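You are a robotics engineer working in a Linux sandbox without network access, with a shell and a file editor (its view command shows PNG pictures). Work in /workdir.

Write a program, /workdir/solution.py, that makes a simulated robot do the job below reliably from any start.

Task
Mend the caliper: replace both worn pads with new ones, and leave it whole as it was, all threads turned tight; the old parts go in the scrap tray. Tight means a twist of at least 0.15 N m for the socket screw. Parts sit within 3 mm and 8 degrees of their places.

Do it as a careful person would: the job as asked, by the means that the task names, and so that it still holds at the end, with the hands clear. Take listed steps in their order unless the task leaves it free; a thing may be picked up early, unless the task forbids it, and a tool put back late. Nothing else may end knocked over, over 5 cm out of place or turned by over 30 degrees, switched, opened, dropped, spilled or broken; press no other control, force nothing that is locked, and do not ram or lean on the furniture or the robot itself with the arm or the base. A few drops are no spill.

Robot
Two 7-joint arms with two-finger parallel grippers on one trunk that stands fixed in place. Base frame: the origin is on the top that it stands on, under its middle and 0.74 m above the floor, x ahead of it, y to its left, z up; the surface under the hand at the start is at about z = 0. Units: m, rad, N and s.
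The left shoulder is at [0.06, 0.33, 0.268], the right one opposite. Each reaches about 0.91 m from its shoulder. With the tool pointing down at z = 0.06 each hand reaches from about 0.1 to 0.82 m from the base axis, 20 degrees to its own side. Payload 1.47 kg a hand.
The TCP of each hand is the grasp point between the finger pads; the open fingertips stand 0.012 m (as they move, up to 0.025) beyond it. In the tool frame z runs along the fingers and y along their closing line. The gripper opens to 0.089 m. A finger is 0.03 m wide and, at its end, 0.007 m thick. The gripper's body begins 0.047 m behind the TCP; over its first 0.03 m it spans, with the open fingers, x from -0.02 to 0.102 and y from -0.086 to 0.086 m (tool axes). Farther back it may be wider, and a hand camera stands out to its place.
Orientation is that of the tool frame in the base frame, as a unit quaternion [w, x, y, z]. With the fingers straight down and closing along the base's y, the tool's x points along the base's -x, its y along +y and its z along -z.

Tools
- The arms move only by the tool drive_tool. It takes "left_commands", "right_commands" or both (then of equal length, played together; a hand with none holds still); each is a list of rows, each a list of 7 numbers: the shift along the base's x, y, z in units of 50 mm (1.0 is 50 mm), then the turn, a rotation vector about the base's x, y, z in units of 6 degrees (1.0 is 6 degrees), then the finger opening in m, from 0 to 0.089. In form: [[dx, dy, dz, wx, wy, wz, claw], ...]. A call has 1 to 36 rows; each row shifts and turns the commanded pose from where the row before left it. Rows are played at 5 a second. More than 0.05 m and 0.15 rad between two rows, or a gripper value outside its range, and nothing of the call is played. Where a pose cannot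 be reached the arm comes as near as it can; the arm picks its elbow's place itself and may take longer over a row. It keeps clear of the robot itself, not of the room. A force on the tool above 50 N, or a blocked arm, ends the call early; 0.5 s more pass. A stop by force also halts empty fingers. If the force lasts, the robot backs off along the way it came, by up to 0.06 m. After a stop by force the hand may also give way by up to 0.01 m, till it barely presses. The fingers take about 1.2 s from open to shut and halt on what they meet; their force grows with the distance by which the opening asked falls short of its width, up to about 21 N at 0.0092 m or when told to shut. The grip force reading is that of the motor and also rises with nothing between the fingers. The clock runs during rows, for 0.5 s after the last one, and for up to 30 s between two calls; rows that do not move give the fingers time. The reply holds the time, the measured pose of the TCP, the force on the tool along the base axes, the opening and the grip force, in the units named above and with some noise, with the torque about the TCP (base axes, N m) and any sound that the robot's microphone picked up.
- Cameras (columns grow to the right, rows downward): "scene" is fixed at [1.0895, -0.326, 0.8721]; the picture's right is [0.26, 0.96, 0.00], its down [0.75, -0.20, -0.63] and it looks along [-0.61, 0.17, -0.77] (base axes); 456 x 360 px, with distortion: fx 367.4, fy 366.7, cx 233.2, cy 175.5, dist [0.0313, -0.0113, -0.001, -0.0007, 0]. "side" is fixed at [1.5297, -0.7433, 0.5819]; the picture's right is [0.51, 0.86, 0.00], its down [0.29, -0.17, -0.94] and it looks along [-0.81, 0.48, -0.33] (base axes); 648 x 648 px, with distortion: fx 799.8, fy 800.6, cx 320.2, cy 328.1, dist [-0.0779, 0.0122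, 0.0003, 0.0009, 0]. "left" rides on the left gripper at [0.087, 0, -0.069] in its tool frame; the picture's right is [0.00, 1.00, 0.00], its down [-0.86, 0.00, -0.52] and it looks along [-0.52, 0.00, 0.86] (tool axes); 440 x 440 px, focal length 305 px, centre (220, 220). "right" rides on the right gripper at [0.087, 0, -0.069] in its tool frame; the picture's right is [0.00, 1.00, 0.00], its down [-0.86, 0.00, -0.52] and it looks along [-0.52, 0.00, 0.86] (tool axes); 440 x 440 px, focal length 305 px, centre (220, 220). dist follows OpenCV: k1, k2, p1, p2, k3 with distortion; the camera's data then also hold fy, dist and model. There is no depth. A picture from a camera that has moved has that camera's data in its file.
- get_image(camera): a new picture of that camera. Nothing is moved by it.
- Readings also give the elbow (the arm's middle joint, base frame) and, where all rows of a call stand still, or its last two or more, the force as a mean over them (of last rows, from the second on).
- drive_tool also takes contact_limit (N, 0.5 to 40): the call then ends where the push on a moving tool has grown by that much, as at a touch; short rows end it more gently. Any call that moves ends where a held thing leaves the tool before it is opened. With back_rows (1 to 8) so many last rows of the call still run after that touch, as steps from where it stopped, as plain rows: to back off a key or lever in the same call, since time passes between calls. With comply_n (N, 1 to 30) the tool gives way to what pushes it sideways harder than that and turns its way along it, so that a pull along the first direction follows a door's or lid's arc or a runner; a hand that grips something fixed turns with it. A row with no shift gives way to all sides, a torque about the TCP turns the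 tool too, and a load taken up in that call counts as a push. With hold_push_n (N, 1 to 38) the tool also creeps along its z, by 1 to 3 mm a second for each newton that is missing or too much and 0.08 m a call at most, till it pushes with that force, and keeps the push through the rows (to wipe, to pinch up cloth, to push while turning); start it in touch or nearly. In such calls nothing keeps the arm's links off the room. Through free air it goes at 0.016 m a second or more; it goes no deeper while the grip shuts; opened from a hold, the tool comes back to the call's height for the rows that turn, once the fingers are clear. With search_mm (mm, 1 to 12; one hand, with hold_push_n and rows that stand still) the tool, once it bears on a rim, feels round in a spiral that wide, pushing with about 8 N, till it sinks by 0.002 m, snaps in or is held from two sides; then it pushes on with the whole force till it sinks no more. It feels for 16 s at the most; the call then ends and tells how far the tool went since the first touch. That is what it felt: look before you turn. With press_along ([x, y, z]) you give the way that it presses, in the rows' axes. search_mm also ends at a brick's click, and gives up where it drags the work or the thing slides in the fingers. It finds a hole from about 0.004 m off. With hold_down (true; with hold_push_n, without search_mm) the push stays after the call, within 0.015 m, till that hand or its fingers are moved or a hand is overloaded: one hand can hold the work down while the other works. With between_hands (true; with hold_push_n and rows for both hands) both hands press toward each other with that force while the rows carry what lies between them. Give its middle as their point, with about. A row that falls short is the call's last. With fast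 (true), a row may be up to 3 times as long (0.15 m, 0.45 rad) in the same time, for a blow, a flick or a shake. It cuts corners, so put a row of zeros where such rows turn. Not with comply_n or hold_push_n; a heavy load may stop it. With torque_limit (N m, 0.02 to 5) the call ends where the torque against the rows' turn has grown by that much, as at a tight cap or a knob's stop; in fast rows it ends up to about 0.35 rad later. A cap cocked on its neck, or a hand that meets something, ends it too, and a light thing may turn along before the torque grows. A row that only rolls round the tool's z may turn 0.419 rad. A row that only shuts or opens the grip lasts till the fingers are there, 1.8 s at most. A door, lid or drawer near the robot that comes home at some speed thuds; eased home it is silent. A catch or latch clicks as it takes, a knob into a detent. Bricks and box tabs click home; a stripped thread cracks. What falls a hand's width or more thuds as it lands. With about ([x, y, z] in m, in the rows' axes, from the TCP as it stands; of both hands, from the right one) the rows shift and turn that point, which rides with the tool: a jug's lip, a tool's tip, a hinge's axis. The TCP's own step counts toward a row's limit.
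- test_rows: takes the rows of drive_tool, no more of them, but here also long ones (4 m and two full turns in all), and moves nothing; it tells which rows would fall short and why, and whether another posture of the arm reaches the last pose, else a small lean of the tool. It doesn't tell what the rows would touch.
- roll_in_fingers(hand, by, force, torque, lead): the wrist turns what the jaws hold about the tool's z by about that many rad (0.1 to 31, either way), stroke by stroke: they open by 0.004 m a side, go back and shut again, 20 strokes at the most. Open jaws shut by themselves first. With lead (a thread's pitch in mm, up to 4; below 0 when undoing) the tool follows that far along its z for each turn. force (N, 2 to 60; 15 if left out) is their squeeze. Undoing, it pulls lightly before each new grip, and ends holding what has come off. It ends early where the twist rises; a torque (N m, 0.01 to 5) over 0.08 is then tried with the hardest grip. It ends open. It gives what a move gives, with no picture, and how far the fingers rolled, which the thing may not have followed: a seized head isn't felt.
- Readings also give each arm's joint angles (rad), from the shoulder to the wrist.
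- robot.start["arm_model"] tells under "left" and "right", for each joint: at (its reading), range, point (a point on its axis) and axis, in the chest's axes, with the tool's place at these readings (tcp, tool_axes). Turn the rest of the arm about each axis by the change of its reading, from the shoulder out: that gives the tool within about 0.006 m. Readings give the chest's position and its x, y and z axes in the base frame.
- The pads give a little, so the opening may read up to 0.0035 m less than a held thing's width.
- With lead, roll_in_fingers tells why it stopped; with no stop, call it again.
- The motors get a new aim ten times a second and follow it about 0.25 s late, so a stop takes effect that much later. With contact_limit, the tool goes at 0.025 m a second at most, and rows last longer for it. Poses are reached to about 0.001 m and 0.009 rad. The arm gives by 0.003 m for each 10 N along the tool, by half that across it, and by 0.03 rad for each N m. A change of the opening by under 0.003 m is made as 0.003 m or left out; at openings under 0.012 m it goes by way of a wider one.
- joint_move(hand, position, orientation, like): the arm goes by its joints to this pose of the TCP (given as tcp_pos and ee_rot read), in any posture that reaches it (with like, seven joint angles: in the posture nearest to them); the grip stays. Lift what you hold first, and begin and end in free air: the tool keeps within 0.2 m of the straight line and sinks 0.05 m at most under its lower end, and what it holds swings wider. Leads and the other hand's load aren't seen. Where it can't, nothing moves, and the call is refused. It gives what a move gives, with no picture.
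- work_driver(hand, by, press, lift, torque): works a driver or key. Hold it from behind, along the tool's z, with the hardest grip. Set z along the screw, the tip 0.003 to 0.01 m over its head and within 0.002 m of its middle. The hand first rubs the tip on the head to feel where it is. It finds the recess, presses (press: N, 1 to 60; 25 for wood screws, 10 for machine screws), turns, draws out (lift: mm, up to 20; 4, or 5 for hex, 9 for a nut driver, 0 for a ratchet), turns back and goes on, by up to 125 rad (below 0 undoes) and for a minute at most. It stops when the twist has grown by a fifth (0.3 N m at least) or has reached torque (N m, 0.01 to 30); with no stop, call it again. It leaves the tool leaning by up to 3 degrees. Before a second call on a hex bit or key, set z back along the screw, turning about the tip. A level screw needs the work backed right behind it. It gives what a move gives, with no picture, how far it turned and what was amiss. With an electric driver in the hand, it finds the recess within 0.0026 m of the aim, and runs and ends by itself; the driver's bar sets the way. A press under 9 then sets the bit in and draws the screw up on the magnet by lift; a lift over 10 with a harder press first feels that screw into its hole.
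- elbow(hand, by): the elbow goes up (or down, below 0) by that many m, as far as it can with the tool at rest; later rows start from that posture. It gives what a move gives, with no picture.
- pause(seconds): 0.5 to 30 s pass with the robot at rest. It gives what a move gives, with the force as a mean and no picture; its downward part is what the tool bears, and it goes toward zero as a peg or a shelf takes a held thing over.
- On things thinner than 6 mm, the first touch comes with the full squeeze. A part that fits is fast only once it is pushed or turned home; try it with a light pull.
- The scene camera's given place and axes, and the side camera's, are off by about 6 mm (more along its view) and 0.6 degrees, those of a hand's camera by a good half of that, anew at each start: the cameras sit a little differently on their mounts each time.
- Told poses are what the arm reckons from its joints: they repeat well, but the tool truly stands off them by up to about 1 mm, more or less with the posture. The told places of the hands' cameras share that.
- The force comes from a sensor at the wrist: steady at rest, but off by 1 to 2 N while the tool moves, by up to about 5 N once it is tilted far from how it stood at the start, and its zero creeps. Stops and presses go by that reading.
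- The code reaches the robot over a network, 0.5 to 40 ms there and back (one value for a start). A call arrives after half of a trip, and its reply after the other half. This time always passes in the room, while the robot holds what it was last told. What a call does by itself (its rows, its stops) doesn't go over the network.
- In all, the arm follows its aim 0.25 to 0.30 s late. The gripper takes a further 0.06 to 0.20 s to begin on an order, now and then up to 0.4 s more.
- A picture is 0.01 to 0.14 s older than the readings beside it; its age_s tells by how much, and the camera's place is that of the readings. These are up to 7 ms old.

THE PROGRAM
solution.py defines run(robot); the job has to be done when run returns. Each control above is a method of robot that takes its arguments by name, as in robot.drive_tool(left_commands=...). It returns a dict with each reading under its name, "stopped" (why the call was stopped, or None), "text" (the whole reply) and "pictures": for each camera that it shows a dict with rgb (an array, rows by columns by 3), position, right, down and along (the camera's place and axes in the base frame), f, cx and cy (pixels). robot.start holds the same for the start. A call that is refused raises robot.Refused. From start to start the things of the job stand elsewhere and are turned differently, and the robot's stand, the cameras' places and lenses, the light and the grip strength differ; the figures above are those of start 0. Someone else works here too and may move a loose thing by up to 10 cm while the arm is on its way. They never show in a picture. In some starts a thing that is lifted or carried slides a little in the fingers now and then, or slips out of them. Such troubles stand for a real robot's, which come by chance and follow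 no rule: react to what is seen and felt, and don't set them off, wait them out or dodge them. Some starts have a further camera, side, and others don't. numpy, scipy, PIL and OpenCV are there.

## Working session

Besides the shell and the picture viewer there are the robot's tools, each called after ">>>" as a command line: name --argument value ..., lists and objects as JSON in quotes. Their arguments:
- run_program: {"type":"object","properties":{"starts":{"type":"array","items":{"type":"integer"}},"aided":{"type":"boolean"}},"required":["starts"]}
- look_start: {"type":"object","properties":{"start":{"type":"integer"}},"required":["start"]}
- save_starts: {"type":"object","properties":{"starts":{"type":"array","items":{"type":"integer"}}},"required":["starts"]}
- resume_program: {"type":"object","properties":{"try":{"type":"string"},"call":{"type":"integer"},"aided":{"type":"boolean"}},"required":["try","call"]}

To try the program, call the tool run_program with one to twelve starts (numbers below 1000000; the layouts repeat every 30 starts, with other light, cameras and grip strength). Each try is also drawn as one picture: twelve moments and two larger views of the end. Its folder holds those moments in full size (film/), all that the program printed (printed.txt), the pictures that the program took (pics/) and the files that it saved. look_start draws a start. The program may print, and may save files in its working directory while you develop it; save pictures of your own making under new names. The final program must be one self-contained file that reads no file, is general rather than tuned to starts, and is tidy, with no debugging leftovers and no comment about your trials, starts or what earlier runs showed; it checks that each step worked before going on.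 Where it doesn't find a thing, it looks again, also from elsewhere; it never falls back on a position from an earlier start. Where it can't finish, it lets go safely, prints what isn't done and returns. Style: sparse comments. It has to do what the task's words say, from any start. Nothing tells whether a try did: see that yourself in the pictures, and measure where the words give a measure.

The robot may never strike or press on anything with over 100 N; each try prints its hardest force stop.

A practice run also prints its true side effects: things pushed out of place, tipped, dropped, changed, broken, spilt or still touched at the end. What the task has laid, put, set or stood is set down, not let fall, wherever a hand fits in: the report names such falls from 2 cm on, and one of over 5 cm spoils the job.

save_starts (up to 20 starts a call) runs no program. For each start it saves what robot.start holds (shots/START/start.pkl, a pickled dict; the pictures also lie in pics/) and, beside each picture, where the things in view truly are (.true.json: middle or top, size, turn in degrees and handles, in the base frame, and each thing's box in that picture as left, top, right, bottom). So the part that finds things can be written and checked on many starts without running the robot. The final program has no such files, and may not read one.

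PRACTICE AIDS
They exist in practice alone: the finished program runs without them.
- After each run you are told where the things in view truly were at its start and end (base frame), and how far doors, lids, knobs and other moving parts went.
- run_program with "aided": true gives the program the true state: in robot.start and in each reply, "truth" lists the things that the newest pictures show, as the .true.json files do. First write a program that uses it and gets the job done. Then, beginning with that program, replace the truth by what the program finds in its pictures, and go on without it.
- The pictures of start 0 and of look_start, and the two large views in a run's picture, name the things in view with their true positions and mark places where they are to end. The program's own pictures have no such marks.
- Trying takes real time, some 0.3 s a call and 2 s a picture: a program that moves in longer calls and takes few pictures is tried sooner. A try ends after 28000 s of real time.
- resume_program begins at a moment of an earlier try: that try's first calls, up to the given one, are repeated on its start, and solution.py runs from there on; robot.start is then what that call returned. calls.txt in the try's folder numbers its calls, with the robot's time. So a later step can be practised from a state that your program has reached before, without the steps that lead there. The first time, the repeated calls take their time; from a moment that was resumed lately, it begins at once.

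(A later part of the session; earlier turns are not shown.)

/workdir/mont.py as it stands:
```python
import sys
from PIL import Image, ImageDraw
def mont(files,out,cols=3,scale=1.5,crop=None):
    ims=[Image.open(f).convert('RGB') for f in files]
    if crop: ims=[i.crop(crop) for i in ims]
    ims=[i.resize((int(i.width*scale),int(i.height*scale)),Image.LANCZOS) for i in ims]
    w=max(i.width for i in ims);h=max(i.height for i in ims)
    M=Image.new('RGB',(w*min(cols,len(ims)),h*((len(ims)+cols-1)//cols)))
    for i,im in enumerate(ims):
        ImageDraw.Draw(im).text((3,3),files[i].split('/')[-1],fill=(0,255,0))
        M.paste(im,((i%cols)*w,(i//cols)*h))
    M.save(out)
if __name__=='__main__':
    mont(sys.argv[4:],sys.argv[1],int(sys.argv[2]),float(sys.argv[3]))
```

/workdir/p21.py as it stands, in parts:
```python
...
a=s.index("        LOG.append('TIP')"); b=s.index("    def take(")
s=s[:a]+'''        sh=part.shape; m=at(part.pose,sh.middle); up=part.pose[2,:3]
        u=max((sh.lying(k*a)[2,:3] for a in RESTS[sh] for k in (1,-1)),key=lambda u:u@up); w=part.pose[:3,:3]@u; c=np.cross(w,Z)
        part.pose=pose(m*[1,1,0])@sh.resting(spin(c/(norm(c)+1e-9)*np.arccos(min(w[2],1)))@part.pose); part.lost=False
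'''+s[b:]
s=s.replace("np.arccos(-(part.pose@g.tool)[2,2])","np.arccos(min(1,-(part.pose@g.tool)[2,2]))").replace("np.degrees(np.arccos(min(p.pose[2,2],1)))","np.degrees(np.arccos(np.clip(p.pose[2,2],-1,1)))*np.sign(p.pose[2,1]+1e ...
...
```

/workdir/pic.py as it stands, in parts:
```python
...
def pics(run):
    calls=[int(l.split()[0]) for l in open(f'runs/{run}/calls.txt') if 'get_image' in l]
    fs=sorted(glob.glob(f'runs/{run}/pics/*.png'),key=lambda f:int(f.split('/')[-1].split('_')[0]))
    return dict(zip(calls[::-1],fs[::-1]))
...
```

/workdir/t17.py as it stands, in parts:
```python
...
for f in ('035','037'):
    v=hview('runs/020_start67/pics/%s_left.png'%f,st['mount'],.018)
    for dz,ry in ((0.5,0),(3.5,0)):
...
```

>>> run_program --starts '[303,304,305,306,307,308,309,310,311,312,313,314]'

```text
start 303: the program ran to its end; ended at 915 s after 473 calls; force stops 0; side effects: none; picture: runs/084_start303/film.png
truly, at the start (base frame, m): new brake pad middle [0.747, -0.333, 0.04], turned 145.0 degrees; pad spring middle [0.583, -0.124, 0.099], turned 135.0 degrees; new brake pad middle [0.719, -0.373, 0.04], turned 145.0 degrees; pad spring middle [0.549, -0.158, 0.099], turned 135.0 degrees; retaining bar middle [0.566, -0.141, 0.119], turned 135.0 degrees; socket screw middle [0.607, -0.1, 0.114], turned 135.0 degrees; socket screw middle [0.525, -0.182, 0.114], turned 135.0 degrees; worn pad middle [0.582, -0.125, 0.072], turned 135.0 degrees; worn pad middle [0.55, -0.157, 0.072], turned -45.0 degrees; scrap tray top [0.273, -0.058, 0.004], turned 137.0 degrees; leaflet middle [0.377, -0.489, 0.133], turned 143.0 degrees; scrap tray middle [0.273, -0.058, 0.015], turned 137.0 degrees; brake caliper middle [0.566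, -0.141, 0.072], turned 135.0 degrees
truly, at the end (base frame, m): new brake pad middle [0.58, -0.128, 0.072], turned 135.0 degrees; pad spring middle [0.584, -0.124, 0.099], turned 135.0 degrees; new brake pad middle [0.552, -0.155, 0.072], turned -45.0 degrees; pad spring middle [0.55, -0.158, 0.099], turned 135.0 degrees; retaining bar middle [0.566, -0.141, 0.119], turned 135.0 degrees; socket screw middle [0.607, -0.1, 0.114], turned -22.0 degrees; socket screw middle [0.525, -0.182, 0.114], turned -41.0 degrees; worn pad middle [0.248, -0.032, 0.009], turned -134.0 degrees; worn pad middle [0.295, -0.078, 0.009], turned 47.0 degrees; scrap tray top [0.273, -0.058, 0.004], turned 137.0 degrees; hex key middle [0.703, -0.502, 0.054], turned -132.0 degrees; key holder middle [0.677, -0.479, 0.018], turned 137.0 degrees; pad holder middle [0.733, -0.351, 0.013], turned 145.0 degrees; leaflet middle [0.377, -0.489, 0.133], turned 143.0 degrees; brake caliper middle [0.566, -0.141, 0.072], turned 135.0 degrees
Both pads are replaced and both screws are tight.

start 304: the program ran to its end; ended at 889 s after 454 calls; force stops 0; side effects: none; picture: runs/084_start304/film.png
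truly, at the start (base frame, m): new brake pad middle [0.334, -0.019, 0.04], turned 78.0 degrees; pad spring middle [0.512, 0.195, 0.099], turned 45.0 degrees; new brake pad middle [0.286, -0.009, 0.04], turned 78.0 degrees; pad spring middle [0.478, 0.229, 0.099], turned 45.0 degrees; retaining bar middle [0.495, 0.212, 0.119], turned 45.0 degrees; socket screw middle [0.536, 0.171, 0.114], turned 45.0 degrees; socket screw middle [0.454, 0.253, 0.114], turned 45.0 degrees; worn pad middle [0.511, 0.196, 0.072], turned 45.0 degrees; worn pad middle [0.479, 0.228, 0.072], turned -135.0 degrees; scrap tray top [0.745, 0.432, 0.004], turned 23.0 degrees; leaflet middle [0.302, 0.542, 0.133], turned 26.0 degrees; brake caliper middle [0.495, 0.212, 0.072], turned 45.0 degrees; pad holder middle [0.312, -0.015, 0.013], turned 78.0 degrees; hex key middle [0.159, 0.162, 0.054], turned 138.0 degrees
truly, at the end (base frame, m): new brake pad middle [0.509, 0.199, 0.072], turned 45.0 degrees; pad spring middle [0.512, 0.196, 0.099], turned 45.0 degrees; new brake pad middle [0.482, 0.226, 0.072], turned -135.0 degrees; pad spring middle [0.479, 0.229, 0.099], turned 45.0 degrees; retaining bar middle [0.495, 0.212, 0.119], turned 45.0 degrees; socket screw middle [0.536, 0.171, 0.114], turned 168.0 degrees; socket screw middle [0.454, 0.253, 0.114], turned -114.0 degrees; worn pad middle [0.759, 0.397, 0.009], turned 22.0 degrees; worn pad middle [0.732, 0.458, 0.009], turned -156.0 degrees; scrap tray top [0.745, 0.432, 0.004], turned 23.0 degrees; hex key middle [0.16, 0.162, 0.054], turned 138.0 degrees; key holder middle [0.182, 0.188, 0.018], turned 48.0 degrees; pad holder middle [0.311, -0.014, 0.013], turned 79.0 degrees; brake caliper middle [0.495, 0.212, 0.072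], turned 45.0 degrees; leaflet middle [0.302, 0.542, 0.133], turned 26.0 degrees
Both pads are replaced and both screws are tight.

start 305: the program ran to its end; ended at 1192 s after 503 calls; force stops 0; side effects: none; picture: runs/084_start305/film.png
truly, at the start (base frame, m): new brake pad middle [0.722, -0.304, 0.04], turned 147.0 degrees; pad spring middle [0.583, -0.124, 0.099], turned 135.0 degrees; new brake pad middle [0.695, -0.345, 0.04], turned 147.0 degrees; pad spring middle [0.549, -0.158, 0.099], turned 135.0 degrees; retaining bar middle [0.566, -0.141, 0.119], turned 135.0 degrees; socket screw middle [0.607, -0.1, 0.114], turned 135.0 degrees; socket screw middle [0.525, -0.182, 0.114], turned 135.0 degrees; worn pad middle [0.582, -0.125, 0.072], turned 135.0 degrees; worn pad middle [0.55, -0.157, 0.072], turned -45.0 degrees; scrap tray top [0.25, 0.083, 0.004], turned 106.0 degrees; leaflet middle [0.387, -0.485, 0.133], turned 146.0 degrees; scrap tray middle [0.25, 0.083, 0.015], turned 106.0 degrees; brake caliper middle [0.566, -0.141, 0.072], turned 135.0 degrees
truly, at the end (base frame, m): new brake pad middle [0.58, -0.128, 0.072], turned 135.0 degrees; pad spring middle [0.583, -0.125, 0.099], turned 135.0 degrees; new brake pad middle [0.552, -0.155, 0.072], turned -45.0 degrees; pad spring middle [0.549, -0.158, 0.099], turned 135.0 degrees; retaining bar middle [0.567, -0.141, 0.119], turned 135.0 degrees; socket screw middle [0.607, -0.1, 0.114], turned -83.0 degrees; socket screw middle [0.525, -0.182, 0.114], turned -7.0 degrees; worn pad middle [0.28, 0.092, 0.009], turned -73.0 degrees; worn pad middle [0.21, 0.07, 0.009], turned 107.0 degrees; scrap tray top [0.25, 0.083, 0.004], turned 106.0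 degrees; hex key middle [0.755, -0.517, 0.054], turned -129.0 degrees; key holder middle [0.727, -0.494, 0.018], turned 141.0 degrees; pad holder middle [0.709, -0.323, 0.013], turned 147.0 degrees; leaflet middle [0.387, -0.485, 0.133], turned 146.0 degrees
Both pads are replaced and both screws are tight.

start 306: the program ran to its end; ended at 890 s after 469 calls; force stops 0; side effects: none; picture: runs/084_start306/film.png
truly, at the start (base frame, m): new brake pad middle [0.79, -0.271, 0.04], turned 112.0 degrees; pad spring middle [0.583, -0.124, 0.099], turned 135.0 degrees; new brake pad middle [0.744, -0.289, 0.04], turned 112.0 degrees; pad spring middle [0.549, -0.158, 0.099], turned 135.0 degrees; retaining bar middle [0.566, -0.141, 0.119], turned 135.0 degrees; socket screw middle [0.607, -0.1, 0.114], turned 135.0 degrees; socket screw middle [0.525, -0.182, 0.114], turned 135.0 degrees; worn pad middle [0.582, -0.125, 0.072], turned 135.0 degrees; worn pad middle [0.55, -0.157, 0.072], turned -45.0 degrees; scrap tray top [0.248, 0.002, 0.004], turned 139.0 degrees; leaflet middle [0.356, -0.482, 0.133], turned 124.0 degrees; brake caliper middle [0.566, -0.141, 0.072], turned 135.0 degrees; hex key middle [0.624, -0.41, 0.054], turned -121.0 degrees; key holder middle [0.593, -0.392, 0.018], turned 149.0 degrees; scrap tray middle [0.248, 0.002, 0.015], turned 139.0 degrees
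truly, at the end (base frame, m): new brake pad middle [0.579, -0.128, 0.072], turned 135.0 degrees; pad spring middle [0.583, -0.124, 0.099], turned 135.0 degrees; new brake pad middle [0.552, -0.154, 0.072], turned -45.0 degrees; pad spring middle [0.549, -0.158, 0.099], turned 135.0 degrees; retaining bar middle [0.566, -0.141, 0.119], turned 135.0 degrees; socket screw middle [0.607, -0.1, 0.114], turned -85.0 degrees; socket screw middle [0.525, -0.182, 0.114], turned -28.0 degrees; worn pad middle [0.218, 0.027, 0.009], turned -132.0 degrees; worn pad middle [0.269, -0.016, 0.009], turned 49.0 degrees; scrap tray top [0.248, 0.002, 0.004], turned 139.0 degrees; hex key middle [0.622, -0.409, 0.054], turned -120.0 degrees; key holder middle [0.592, -0.391, 0.018], turned 150.0 degrees; pad holder middle [0.767, -0.28, 0.013], turned 112.0 degrees; leaflet middle [0.356, -0.482, 0.133], turned 124.0 degrees; brake caliper middle [0.566, -0.141, 0.072], turned 135.0 degrees
Both pads are replaced and both screws are tight.

start 307: the program ran to its end; ended at 933 s after 471 calls; force stops 0; side effects: none; picture: runs/084_start307/film.png
truly, at the start (base frame, m): new brake pad middle [0.341, -0.012, 0.04], turned 66.0 degrees; pad spring middle [0.512, 0.195, 0.099], turned 45.0 degrees; new brake pad middle [0.297, 0.008, 0.04], turned 66.0 degrees; pad spring middle [0.478, 0.229, 0.099], turned 45.0 degrees; retaining bar middle [0.495, 0.212, 0.119], turned 45.0 degrees; socket screw middle [0.536, 0.171, 0.114], turned 45.0 degrees; socket screw middle [0.454, 0.253, 0.114], turned 45.0 degrees; worn pad middle [0.511, 0.196, 0.072], turned 45.0 degrees; worn pad middle [0.479, 0.228, 0.072], turned -135.0 degrees; scrap tray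 top [0.625, 0.466, 0.004], turned 74.0 degrees; leaflet middle [0.31, 0.565, 0.133], turned 59.0 degrees; brake caliper middle [0.495, 0.212, 0.072], turned 45.0 degrees; pad holder middle [0.321, -0.002, 0.013], turned 66.0 degrees; scrap tray middle [0.625, 0.466, 0.015], turned 74.0 degrees; hex key middle [0.094, 0.114, 0.054], turned 117.0 degrees
truly, at the end (base frame, m): new brake pad middle [0.509, 0.199, 0.072], turned 45.0 degrees; pad spring middle [0.513, 0.196, 0.099], turned 45.0 degrees; new brake pad middle [0.482, 0.226, 0.072], turned -135.0 degrees; pad spring middle [0.479, 0.229, 0.099], turned 45.0 degrees; retaining bar middle [0.495, 0.213, 0.119], turned 45.0 degrees; socket screw middle [0.536, 0.171, 0.114], turned -125.0 degrees; socket screw middle [0.454, 0.253, 0.114], turned -175.0 degrees; worn pad middle [0.635, 0.501, 0.009], turned 164.0 degrees; worn pad middle [0.617, 0.438, 0.009], turned -16.0 degrees; scrap tray top [0.625, 0.466, 0.004], turned 74.0 degrees; hex key middle [0.094, 0.114, 0.054], turned 118.0 degrees; key holder middle [0.126, 0.13, 0.018], turned 28.0 degrees; pad holder middle [0.32, -0.002, 0.013], turned 66.0 degrees
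Both pads are replaced and both screws are tight.

start 308: the program ran to its end; ended at 928 s after 488 calls; force stops 0; side effects: none; picture: runs/084_start308/film.png
truly, at the start (base frame, m): new brake pad middle [0.806, -0.334, 0.04], turned 167.0 degrees; pad spring middle [0.583, -0.124, 0.099], turned 135.0 degrees; new brake pad middle [0.795, -0.382, 0.04], turned 167.0 degrees; pad spring middle [0.549, -0.158, 0.099], turned 135.0 degrees; retaining bar middle [0.566, -0.141, 0.119], turned 135.0 degrees; socket screw middle [0.607, -0.1, 0.114], turned 135.0 degrees; socket screw middle [0.525, -0.182, 0.114], turned 135.0 degrees; worn pad middle [0.582, -0.125, 0.072], turned 135.0 degrees; worn pad middle [0.55, -0.157, 0.072], turned -45.0 degrees; scrap tray top [0.344, -0.03, 0.004], turned 170.0 degrees; leaflet middle [0.393, -0.462, 0.133], turned 141.0 degrees; scrap tray middle [0.344, -0.03, 0.015], turned 170.0 degrees
truly, at the end (base frame, m): new brake pad middle [0.58, -0.128, 0.072], turned 135.0 degrees; pad spring middle [0.583, -0.125, 0.099], turned 135.0 degrees; new brake pad middle [0.552, -0.155, 0.072], turned -45.0 degrees; pad spring middle [0.549, -0.158, 0.099], turned 135.0 degrees; retaining bar middle [0.565, -0.141, 0.119], turned 135.0 degrees; socket screw middle [0.607, -0.1, 0.114], turned -26.0 degrees; socket screw middle [0.525, -0.182, 0.114], turned -28.0 degrees; worn pad middle [0.307, -0.023, 0.009], turned -100.0 degrees; worn pad middle [0.372, -0.035, 0.009], turned 80.0 degrees; scrap tray top [0.344, -0.03, 0.004], turned 170.0 degrees; hex key middle [0.638, -0.441, 0.054], turned -123.0 degrees; key holder middle [0.608, -0.422, 0.018], turned 147.0 degrees; leaflet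 middle [0.393, -0.462, 0.133], turned 141.0 degrees; pad holder middle [0.801, -0.356, 0.013], turned 167.0 degrees; brake caliper middle [0.566, -0.141, 0.072], turned 135.0 degrees
Both pads are replaced and both screws are tight.

start 309: the program ran to its end; ended at 1000 s after 504 calls; force stops 0; side effects: none; picture: runs/084_start309/film.png
truly, at the start (base frame, m): new brake pad middle [0.714, -0.298, 0.04], turned 144.0 degrees; pad spring middle [0.583, -0.124, 0.099], turned 135.0 degrees; new brake pad middle [0.685, -0.338, 0.04], turned 144.0 degrees; pad spring middle [0.549, -0.158, 0.099], turned 135.0 degrees; retaining bar middle [0.566, -0.141, 0.119], turned 135.0 degrees; socket screw middle [0.607, -0.1, 0.114], turned 135.0 degrees; socket screw middle [0.525, -0.182, 0.114], turned 135.0 degrees; worn pad middle [0.582, -0.125, 0.072], turned 135.0 degrees; worn pad middle [0.55, -0.157, 0.072], turned -45.0 degrees; scrap tray top [0.33, 0.045, 0.004], turned 142.0 degrees; leaflet middle [0.358, -0.438, 0.133], turned 143.0 degrees; brake caliper middle [0.566, -0.141, 0.072], turned 135.0 degrees; scrap tray middle [0.33, 0.045, 0.015], turned 142.0 degrees; hex key middle [0.666, -0.438, 0.054], turned -125.0 degrees; key holder middle [0.637, -0.418, 0.018], turned 145.0 degrees
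truly, at the end (base frame, m): new brake pad middle [0.579, -0.128, 0.072], turned 135.0 degrees; pad spring middle [0.583, -0.124, 0.099], turned 135.0 degrees; new brake pad middle [0.552, -0.155, 0.072], turned -45.0 degrees; pad spring middle [0.549, -0.158, 0.099], turned 135.0 degrees; retaining bar middle [0.567, -0.141, 0.119], turned 135.0 degrees; socket screw middle [0.607, -0.1, 0.114], turned 0.0 degrees; socket screw middle [0.525, -0.182, 0.114], turned -43.0 degrees; worn pad middle [0.356, 0.08, 0.009], turned 140.0 degrees; worn pad middle [0.313, 0.024, 0.009], turned -37.0 degrees; scrap tray top [0.33, 0.045, 0.004], turned 142.0 degrees; hex key middle [0.664, -0.436, 0.054], turned -125.0 degrees; key holder middle [0.635, -0.417, 0.018], turned 145.0 degrees; pad holder middle [0.7, -0.317, 0.013], turned 144.0 degrees; leaflet middle [0.358, -0.438, 0.133], turned 143.0 degrees; brake caliper middle [0.566, -0.141, 0.072], turned 135.0 degrees
Both pads are replaced and both screws are tight.

start 310: the program ran to its end; ended at 900 s after 463 calls; force stops 0; side effects: none; picture: runs/084_start310/film.png
truly, at the start (base frame, m): new brake pad middle [0.804, -0.301, 0.04], turned 147.0 degrees; pad spring middle [0.583, -0.124, 0.099], turned 135.0 degrees; new brake pad middle [0.778, -0.342, 0.04], turned 147.0 degrees; pad spring middle [0.549, -0.158, 0.099], turned 135.0 degrees; retaining bar middle [0.566, -0.141, 0.119], turned 135.0 degrees; socket screw middle [0.607, -0.1, 0.114], turned 135.0 degrees; socket screw middle [0.525, -0.182, 0.114], turned 135.0 degrees; worn pad middle [0.582, -0.125, 0.072], turned 135.0 degrees; worn pad middle [0.55, -0.157, 0.072], turned -45.0 degrees; scrap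 tray top [0.246, 0.06, 0.004], turned 128.0 degrees; leaflet middle [0.363, -0.47, 0.133], turned 147.0 degrees; brake caliper middle [0.566, -0.141, 0.072], turned 135.0 degrees; scrap tray middle [0.246, 0.06, 0.015], turned 128.0 degrees; hex key middle [0.732, -0.49, 0.054], turned -109.0 degrees; key holder middle [0.699, -0.479, 0.018], turned 161.0 degrees
truly, at the end (base frame, m): new brake pad middle [0.58, -0.128, 0.072], turned 135.0 degrees; pad spring middle [0.583, -0.125, 0.099], turned 135.0 degrees; new brake pad middle [0.552, -0.154, 0.072], turned -45.0 degrees; pad spring middle [0.549, -0.158, 0.099], turned 135.0 degrees; retaining bar middle [0.567, -0.141, 0.119], turned 135.0 degrees; socket screw middle [0.607, -0.1, 0.114], turned -28.0 degrees; socket screw middle [0.525, -0.182, 0.114], turned -31.0 degrees; worn pad middle [0.266, 0.034, 0.009], turned -143.0 degrees; worn pad middle [0.219, 0.094, 0.009], turned 39.0 degrees; scrap tray top [0.246, 0.06, 0.004], turned 128.0 degrees; hex key middle [0.73, -0.491, 0.054], turned -109.0 degrees; key holder middle [0.697, -0.479, 0.018], turned 161.0 degrees; pad holder middle [0.791, -0.32, 0.013], turned 147.0 degrees; leaflet middle [0.363, -0.47, 0.133], turned 147.0 degrees; brake caliper middle [0.566, -0.141, 0.072], turned 135.0 degrees
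Both pads are replaced and both screws are tight.

start 311: the program ran to its end; ended at 899 s after 454 calls; force stops 0; side effects: none; picture: runs/084_start311/film.png
truly, at the start (base frame, m): new brake pad middle [0.791, -0.253, 0.04], turned 135.0 degrees; pad spring middle [0.583, -0.124, 0.099], turned 135.0 degrees; new brake pad middle [0.756, -0.287, 0.04], turned 135.0 degrees; pad spring middle [0.549, -0.158, 0.099], turned 135.0 degrees; retaining bar middle [0.566, -0.141, 0.119], turned 135.0 degrees; socket screw middle [0.607, -0.1, 0.114], turned 135.0 degrees; socket screw middle [0.525, -0.182, 0.114], turned 135.0 degrees; worn pad middle [0.581, -0.126, 0.072], turned 135.0 degrees; worn pad middle [0.55, -0.157, 0.072], turned -45.0 degrees; scrap tray top [0.248, 0.05, 0.004], turned 102.0 degrees; brake caliper middle [0.566, -0.141, 0.072], turned 135.0 degrees; leaflet middle [0.361, -0.462, 0.133], turned 126.0 degrees; scrap tray middle [0.248, 0.05, 0.015], turned 102.0 degrees
truly, at the end (base frame, m): new brake pad middle [0.58, -0.128, 0.072], turned 135.0 degrees; pad spring middle [0.584, -0.125, 0.099], turned 135.0 degrees; new brake pad middle [0.552, -0.155, 0.072], turned -45.0 degrees; pad spring middle [0.549, -0.158, 0.099], turned 135.0 degrees; retaining bar middle [0.566, -0.141, 0.119], turned 135.0 degrees; socket screw middle [0.607, -0.1, 0.114], turned -28.0 degrees; socket screw middle [0.525, -0.182, 0.114], turned -45.0 degrees; worn pad middle [0.281, 0.058, 0.009], turned -78.0 degrees; worn pad middle [0.208, 0.042, 0.009], turned 103.0 degrees; scrap tray top [0.248, 0.05, 0.004], turned 102.0 degrees; hex key middle [0.702, -0.409, 0.054], turned -105.0 degrees; key holder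 middle [0.668, -0.399, 0.018], turned 165.0 degrees; pad holder middle [0.774, -0.269, 0.013], turned 135.0 degrees; brake caliper middle [0.566, -0.141, 0.072], turned 135.0 degrees; leaflet middle [0.361, -0.462, 0.133], turned 126.0 degrees
Both pads are replaced and both screws are tight.

start 312: the program ran to its end; ended at 948 s after 466 calls; force stops 0; side effects: none; picture: runs/084_start312/film.png
truly, at the start (base frame, m): new brake pad middle [0.772, -0.414, 0.04], turned 118.0 degrees; pad spring middle [0.512, -0.195, 0.099], turned 135.0 degrees; new brake pad middle [0.729, -0.438, 0.04], turned 118.0 degrees; pad spring middle [0.478, -0.229, 0.099], turned 135.0 degrees; retaining bar middle [0.495, -0.212, 0.119], turned 135.0 degrees; socket screw middle [0.536, -0.171, 0.114], turned 135.0 degrees; socket screw middle [0.454, -0.253, 0.114], turned 135.0 degrees; worn pad middle [0.511, -0.196, 0.072], turned 135.0 degrees; worn pad middle [0.479, -0.228, 0.072], turned -45.0 degrees; scrap tray top [0.166, -0.051, 0.004], turned 138.0 degrees; leaflet middle [0.353, -0.497, 0.133], turned 135.0 degrees; hex key middle [0.607, -0.529, 0.054], turned -165.0 degrees; key holder middle [0.598, -0.495, 0.018], turned 105.0 degrees; brake caliper middle [0.495, -0.212, 0.072], turned 135.0 degrees; scrap tray middle [0.166, -0.051, 0.015], turned 138.0 degrees
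truly, at the end (base frame, m): new brake pad middle [0.509, -0.198, 0.072], turned 135.0 degrees; pad spring middle [0.512, -0.195, 0.099], turned 135.0 degrees; new brake pad middle [0.481, -0.225, 0.072], turned -45.0 degrees; pad spring middle [0.478, -0.228, 0.099], turned 135.0 degrees; retaining bar middle [0.495, -0.212, 0.119], turned 135.0 degrees; socket screw middle [0.536, -0.171, 0.114], turned -150.0 degrees; socket screw middle [0.454, -0.253, 0.114], turned 140.0 degrees; worn pad middle [0.192, -0.074, 0.009], turned -132.0 degrees; worn pad middle [0.137, -0.025, 0.009], turned 49.0 degrees; scrap tray top [0.166, -0.051, 0.004], turned 138.0 degrees; hex key middle [0.605, -0.53, 0.054], turned -166.0 degrees; key holder middle [0.599, -0.495, 0.018], turned 105.0 degrees; pad holder middle [0.751, -0.425, 0.013], turned 118.0 degrees; leaflet middle [0.353, -0.497, 0.133], turned 135.0 degrees; brake caliper middle [0.495, -0.212, 0.072], turned 135.0 degrees
Both pads are replaced and both screws are tight.

start 313: the program ran to its end; ended at 2144 s after 1117 calls; force stops 0; side effects: none; picture: runs/084_start313/film.png
truly, at the start (base frame, m): new brake pad middle [0.462, 0.578, 0.04], turned -105.0 degrees; pad spring middle [0.266, 0.441, 0.099], turned -135.0 degrees; new brake pad middle [0.51, 0.566, 0.04], turned -105.0 degrees; pad spring middle [0.3, 0.407, 0.099], turned -135.0 degrees; retaining bar middle [0.283, 0.424, 0.119], turned -135.0 degrees; socket screw middle [0.242, 0.465, 0.114], turned -135.0 degrees; socket screw middle [0.324, 0.383, 0.114], turned -135.0 degrees; worn pad middle [0.267, 0.44, 0.072], turned -135.0 degrees; worn pad middle [0.299, 0.408, 0.072], turned 45.0 degrees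; scrap tray top [0.156, 0.123, 0.004], turned -143.0 degrees; leaflet middle [0.59, 0.193, 0.133], turned -127.0 degrees; scrap tray middle [0.156, 0.123, 0.015], turned -143.0 degrees
truly, at the end (base frame, m): new brake pad middle [0.27, 0.438, 0.072], turned -135.0 degrees; pad spring middle [0.267, 0.441, 0.099], turned -135.0 degrees; new brake pad middle [0.297, 0.41, 0.072], turned 45.0 degrees; pad spring middle [0.3, 0.407, 0.099], turned -135.0 degrees; retaining bar middle [0.283, 0.424, 0.119], turned -135.0 degrees; socket screw middle [0.242, 0.465, 0.122], turned 6.0 degrees; socket screw middle [0.357, 0.449, 0.09], turned -20.0 degrees; worn pad middle [0.122, 0.096, 0.009], turned 127.0 degrees; worn pad middle [0.182, 0.142, 0.009], turned -53.0 degrees; scrap tray top [0.156, 0.123, 0.004], turned -143.0 degrees; scrap tray middle [0.156, 0.123, 0.015], turned -143.0 degrees; brake caliper middle [0.283, 0.424, 0.072], turned -135.0 degrees
Could not tighten screw 1: the screw 1 could not be gripped.
Not done: tighten screw 1, tighten screw 2, put the key back.

start 314: the program ran to its end; ended at 3842 s after 2290 calls; force stops 0; side effects: none; picture: runs/084_start314/film.png
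truly, at the start (base frame, m): new brake pad middle [0.748, -0.471, 0.04], turned 83.0 degrees; pad spring middle [0.724, -0.2, 0.099], turned 90.0 degrees; new brake pad middle [0.699, -0.465, 0.04], turned 83.0 degrees; pad spring middle [0.676, -0.2, 0.099], turned 90.0 degrees; retaining bar middle [0.7, -0.2, 0.119], turned 90.0 degrees; socket screw middle [0.758, -0.2, 0.114], turned 90.0 degrees; socket screw middle [0.642, -0.2, 0.114], turned 90.0 degrees; worn pad middle [0.722, -0.2, 0.072], turned 90.0 degrees; worn pad middle [0.678, -0.2, 0.072], turned -90.0 degrees; scrap tray top [0.673, 0.07, 0.004], turned 83.0 degrees; leaflet middle [0.42, -0.195, 0.133], turned 90.0 degrees; scrap tray middle [0.673, 0.07, 0.015], turned 83.0 degrees; brake caliper middle [0.7, -0.2, 0.072], turned 90.0 degrees; hex key middle [0.582, -0.506, 0.054], turned -166.0 degrees; key holder middle [0.573, -0.472, 0.018], turned 104.0 degrees
truly, at the end (base frame, m): new brake pad middle [0.719, -0.199, 0.072], turned 90.0 degrees; pad spring middle [0.724, -0.199, 0.099], turned 90.0 degrees; new brake pad middle [0.681, -0.2, 0.072], turned -90.0 degrees; pad spring middle [0.676, -0.2, 0.099], turned 90.0 degrees; retaining bar middle [0.7, -0.2, 0.119], turned 90.0 degrees; socket screw middle [0.758, -0.2, 0.114], turned 159.0 degrees; socket screw middle [0.642, -0.2, 0.114], turned -24.0 degrees; worn pad middle [0.678, 0.111, 0.009], turned 173.0 degrees; worn pad middle [0.668, 0.044, 0.009], turned -10.0 degrees; scrap tray top [0.673, 0.07, 0.004], turned 83.0 degrees; hex key middle [0.583, -0.509, 0.054], turned -165.0 degrees; key holder middle [0.575, -0.475, 0.018], turned 105.0 degrees; pad holder middle [0.724, -0.468, 0.013], turned 83.0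 degrees; brake caliper middle [0.7, -0.2, 0.072], turned 90.0 degrees; leaflet middle [0.419, -0.195, 0.133], turned 90.0 degrees
Both pads are replaced and both screws are tight.
```

```bash
cd /workdir; ls runs/084_start313 runs/084_start313/film; ls runs/084_start313/pics | grep png | tr '\n' ' ' | sed 's/_left.png//g' | cut -c1-2500; echo; grep -v -E "drive_tool$|get_image$|joint_move$" runs/084_start313/calls.txt | head; cat pic.py
```

```text
runs/084_start313:
calls.txt
film
film.png
pics
printed.txt
solution.py

runs/084_start313/film:
00_0s.png
01_53s.png
02_126s.png
03_201s.png
04_322s.png
05_497s.png
06_767s.png
07_998s.png
08_1227s.png
09_1434s.png
10_1768s.png
11_2144s.png
000 000_right.png 000_scene.png 000_side.png 007 008_scene.png 009_side.png 011 014 016 018 021 024 026 030 032 040 077 1001 1003 1006 1008 1010 1012 1014 1016 1018 101 1020 1022 1024 1026 1028 1030 1032 1035 1037 1039 1041 1043 1045 1048 1051 1054 1057 1060 1062 1065 1068 1071 1074 1077 1080 1084 1086 1089 1092 1095 1106 1108 1110 1112 1114 1116 1118 1121 1122 1124 1127 112 1130 1132 1134 1136 1138 1140 1143 1145 1147 1149 1151 1153 1155 1157 1159 1161 1163 1165 1167 1169 1171 1173 1175 1178 1180 169 178 181 186 196 205 216 222 236 244 253 260 262 275 281 283 285 293 299 301 303 311 316 319 321 325 327 329 331 338 344 346 348 356 361 364 367 376 382 385 387 395 403 410 419 424 428 432 434 436 439 441 443 445 448 450 452 453 454 456 458 460 463 465 467 469 471 473 475 477 479 481 483 485 488 490 492 494 497 500 503 505 507 509 511 516 518 521 524 526 528 530 532 534 536 539 541 543 545 547 549 552 555 558 561 565 568 570 573 576 579 581 583 586 588 591 596 598 600 602 604 606 608 610 612 614 617 619 621 623 626 628 630 632 634 636 638 640 642 644 646 648 650 652 654 656 658 659 661 663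 665 667 669 671 673 675 677 679 681 683 685 688 692 695 698 700 702 705 708 711 713 716 719 723 725 728 730 732 734 736 738 740 742 745 748 750 752 754 756 758 760 763 765 767 769 771 773 775 777 779 781 783 785 787 789 791 793 795 797 799 801 804 806 808 810 812 814 816 819 822 824 827 829 832 834 837 840 843 846 849 851 855 857 859 861 863 865 867 869 871 873 875 877 879 881 883 885 888 890 892 894 896 898 900 902 904 906 908 910 913 915 917 918 919 921 923 925 927 929 931 934 936 938 940 942 944 948 950 952 954 956 958 960 962 964 966 968 970 972 974 976 978 980 983 985 987 989 991 993 995 997 999 

import sys,glob
def pics(run):
    calls=[int(l.split()[0]) for l in open(f'runs/{run}/calls.txt') if 'get_image' in l]
    fs=sorted(glob.glob(f'runs/{run}/pics/*.png'),key=lambda f:int(f.split('/')[-1].split('_')[0]))
    return dict(zip(calls[::-1],fs[::-1]))
if __name__=='__main__':
    from mont import mont
    P=pics(sys.argv[1]); mont([P[int(c)] for c in sys.argv[4:]],'v/a.png',int(sys.argv[2]),float(sys.argv[3]))
```

View /workdir/runs/084_start313/film.png

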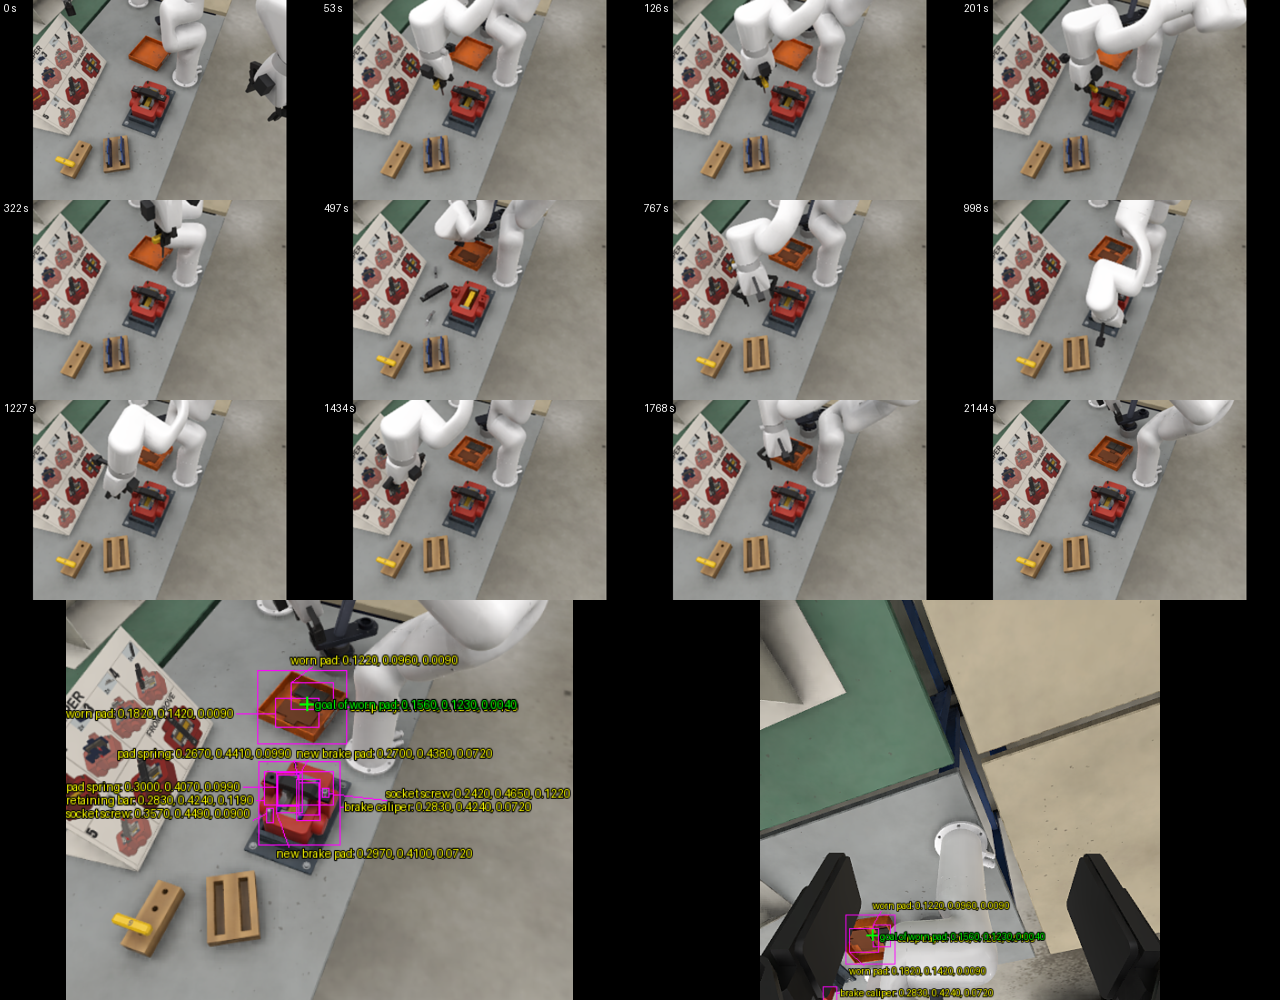

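```bash
cd /workdir && python3 -c "
from mont import mont
from pic import pics
P={v:k for k,v in pics('084_start313').items()}
ns=[385,387,395,403,410,419,424,428,432,434,436,439]
fs=[f'runs/084_start313/pics/{n:03d}_left.png' for n in ns]
print([P[f] for f in fs]); mont(fs,'v/a.png',4,0.8)"; sed -n 370,430p runs/084_start313/calls.txt | awk '{printf "%s:%s:%s ", $1,$2,substr($4,1,1)}'
```

```text
[343, 345, 352, 360, 367, 375, 380, 384, 388, 390, 392, 394]
370:723.3:d 371:725.4:d 372:727.0:d 373:729.4:d 374:736.1:d 375:736.1:g 376:737.3:d 377:738.3:d 378:739.2:d 379:744.4:d 380:744.4:g 381:745.9:d 382:747.4:d 383:749.8:j 384:749.8:g 385:752.1:d 386:754.1:d 387:755.1:d 388:755.1:g 389:758.1:j 390:758.1:g 391:761.2:j 392:761.2:g 393:766.6:j 394:766.6:g 395:769.9:j 396:770.0:g 397:772.7:j 398:772.7:g 399:778.4:j 400:778.4:g 401:779.9:d 402:784.2:j 403:784.2:g 404:788.1:j 405:788.1:g 406:793.1:j 407:793.1:g 408:793.5:g 409:793.9:g 410:797.5:j 411:797.5:g 412:800.4:j 413:800.4:g 414:805.5:j 415:805.5:g 416:810.5:j 417:810.5:g 418:814.5:j 419:814.5:g 420:817.7:j 421:817.7:g 422:822.9:j 423:822.9:g 424:826.9:j 425:826.9:g 426:829.6:j 427:829.7:g 428:834.1:d 429:834.2:g 430:837.0:j 
```

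View /workdir/v/a.png

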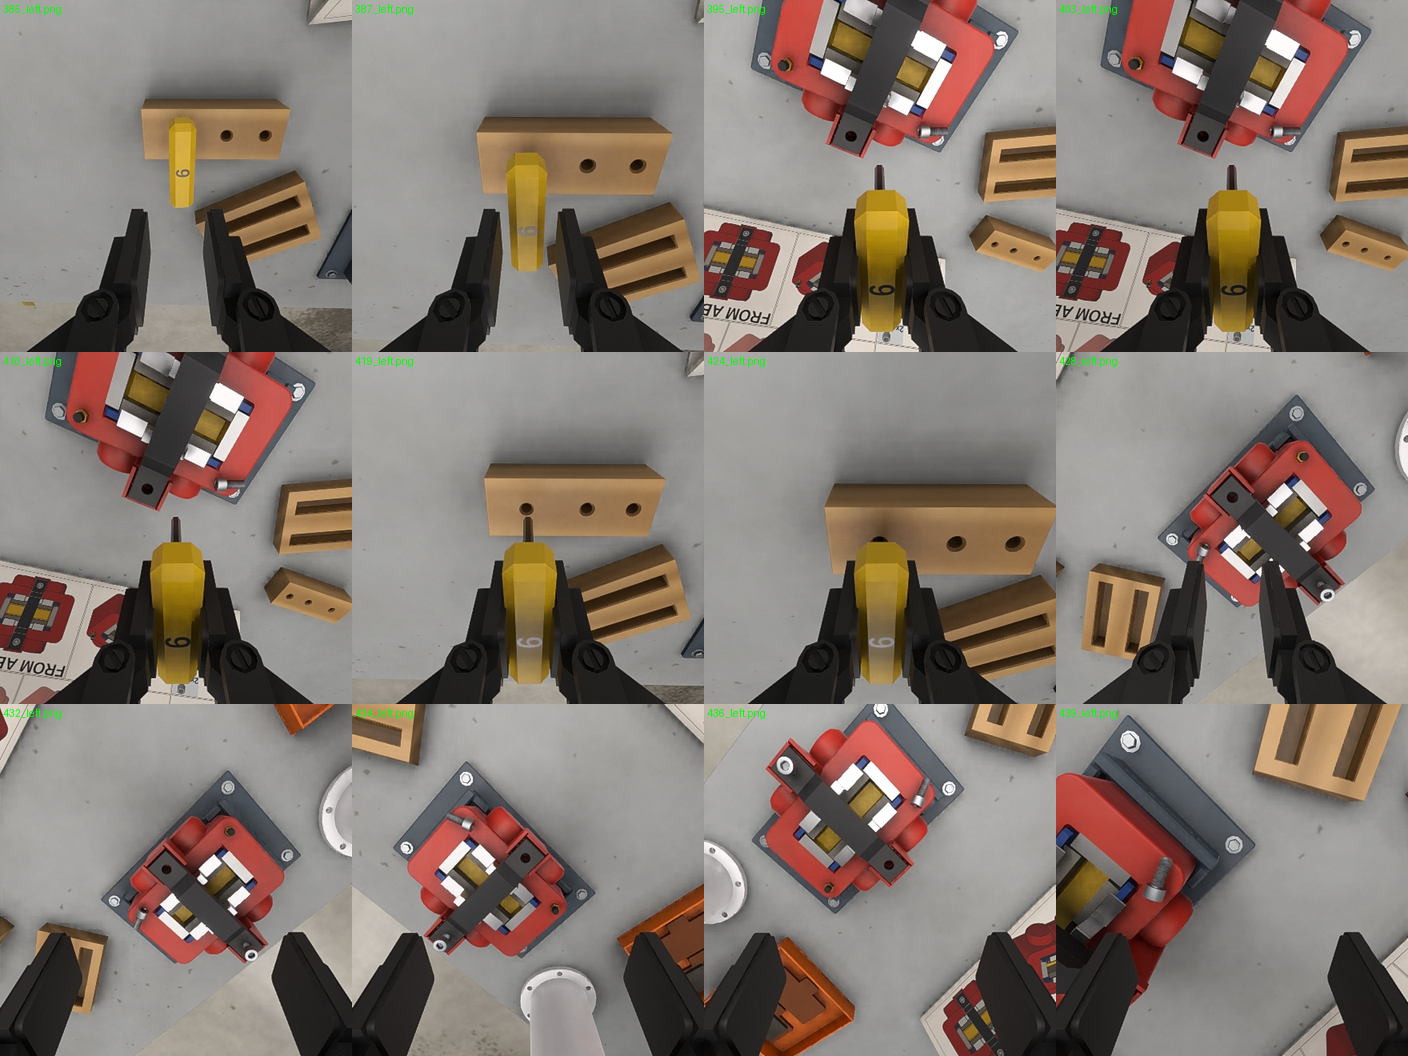

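```bash
cd /workdir && python3 -c "
from mont import mont
from pic import pics
P={v:k for k,v in pics('084_start313').items()}
ns=[186,196,361,364,367,376,382,441,443,445,448,450]
fs=[f'runs/084_start313/pics/{n:03d}_left.png' for n in ns]
print([P[f] for f in fs]); mont(fs,'v/a.png',4,0.8)"; cat t41.py; cat t68.py; sed -n 1,40p t30.py
```

```text
[156, 165, 320, 323, 325, 334, 340, 396, 398, 400, 403, 405]
from t30 import *
import t30,time
t30.trace=print
def offline(run,n):
    st=pickle.load(open(f'runs/{run}/state_{n:03d}.pkl','rb'))
    job=object.__new__(Job); job.things={}; job.held=None
    for n,s,T,b in st['things']: job.add(n,globals()[s],T)
    for n,s,T,b in st['things']: job.things[n].base=b and job.things[b]
    for t in job.things.values(): t.seats=[(job.things[b],T) for b,T in st['seats'][t.name]]
    return job
if __name__=='__main__':
    shape=FIRST_LOOKS['rack'][0]; v,_=getview('051_start164',22,0.089)
    print(sight(shape,flat(0.7196,-0.4673,rad(82.98)),v,STANDING,[])[1])
    job=offline('051_start173',99); key=job.things['key']; key.lost=True; key.base=None
    views=[getview('051_start173',c,0.089)[0] for c in (266,268,271)]
    for dz in (0.003,-0.02):
        key.pose=flat(*job.head(1)[:2],rad(100),HEAD_TOP+dz); t=time.time()
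        f=job.spot(key,key.pose[:3,3]*[1,1,0],0.15,views); print(f[:2],at(f[2],KEY.middle),f[2][:3,2],time.time()-t)
    ims=[overlay(v,KEY,f[2],(0,0,440,440),1) for v in views]
    Image.fromarray(np.hstack(ims)).save('v/a.png')
from t41 import *
import t30,re
t30.trace=lambda *a:None
np.set_printoptions(precision=3,suppress=True,linewidth=200)
cases=[]
for f in sorted(glob.glob('runs/0[5678]*/log.txt')):
    run=f.split('/')[1]; seen=[]
    for l in open(f):
        m=re.match(r'\[(\d+) \d+s\] hunt ((?:%s)(?: \d)?) ([\d.]+) ([\d.]+) (\w+) \[(.*?)\]'%sys.argv[2],l)
        if not m or float(m[4])<0.6: continue
        mid=np.array(m[6].split(),float)
        if len(seen)>1 or any(norm(mid-o)<0.02 for o in seen): continue
        seen.append(mid); cases.append((run,int(m[1]),m[2],m[3][:4],mid))
if 'spring' in sys.argv[2]: cases+=[('081_start263',n,'spring 1','-',np.array([0.604,-0.206,0.091])) for n in (388,418)]
for run,n,name,merit,mid in cases[int(sys.argv[1])::2]:
    S=[int(x[x.index('state_')+6:-4]) for x in glob.glob(f'runs/{run}/state_*.pkl')]
    try: job=offline(run,max([x for x in S if x<n] or [min(S)]))
    except Exception as e: continue
    if name not in job.things: job.add(name,SCREW,SCREW_SEATS[int(name[-1])-1],job.things['caliper'])
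    part=job.things[name]; part.lost=True; cs=sorted(c for c in pics(run) if c<=n); out=[]; t=time.time()
    for calls,span,off in ((cs[-6:-3],0.15,0.04),(cs[-3:],0.084,0.011)):
        views=[getview(run,c,0.089)[0] for c in calls]
        part.pose=pose(mid+[0.02,0.03,0.1]); g=job.spot(part,(mid+off)*[1,1,0],span,views)
        out+=['|',np.round(g[:2],2),int(norm(at(g[2],part.shape.middle)-mid)*1000)]
    print(run[:3]+run[9:],n,name,merit,mid[2],*out,'|',round(time.time()-t),flush=True)
import sys,glob,pickle,json
src=''.join(open(f).read() for f in sorted(glob.glob('src/*.py'))); exec(src)
def trace(*a): pass
from pic import pics
from PIL import Image
def getview(run,call,opening=0.0177):
    st=pickle.load(open(sorted(glob.glob(f'runs/{run}/state_*.pkl'))[0],'rb'))
    f=pics(run)[call]; d=json.load(open(f[:-4]+'.json')); d['rgb']=np.array(Image.open(f))
    tool=camera_pose(d)@inv(pose((0.00115,-0.0004,0))@CAMERA_IN_TOOL)
    return View(d,st['mount'],placed(tool,finger_boxes(opening))),tool
def overlay(view,shape,T,crop,s):
    x0,y0,x1,y1=crop
    im=cv2.resize(np.uint8(np.sqrt(view.rgb[y0:y1,x0:x1]/255)*255),None,fx=s,fy=s,interpolation=cv2.INTER_CUBIC)
    if shape is not None:
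        p,uv,n=view.edges_of(shape,T,[])
        for u,v in uv: cv2.circle(im,(int((u-x0+.5)*s),int((v-y0+.5)*s)),2,(255,0,0),-1)
    return im
if __name__=='__main__':
    ims=[]
    for run,call in (('042_start156',32),('042_start156',85),('042_start156',137),('042_start157',32)):
        try: v,tool=getview(run,call)
        except KeyError: print(list(pics(run))[-20:]); continue
        ims.append(overlay(v,KEY,tool@inv(min(GRIPS[KEY],key=lambda g:g.cost).tool),(175,200,275,430),5))
    Image.fromarray(np.hstack(ims)).save('v/a.png')
```

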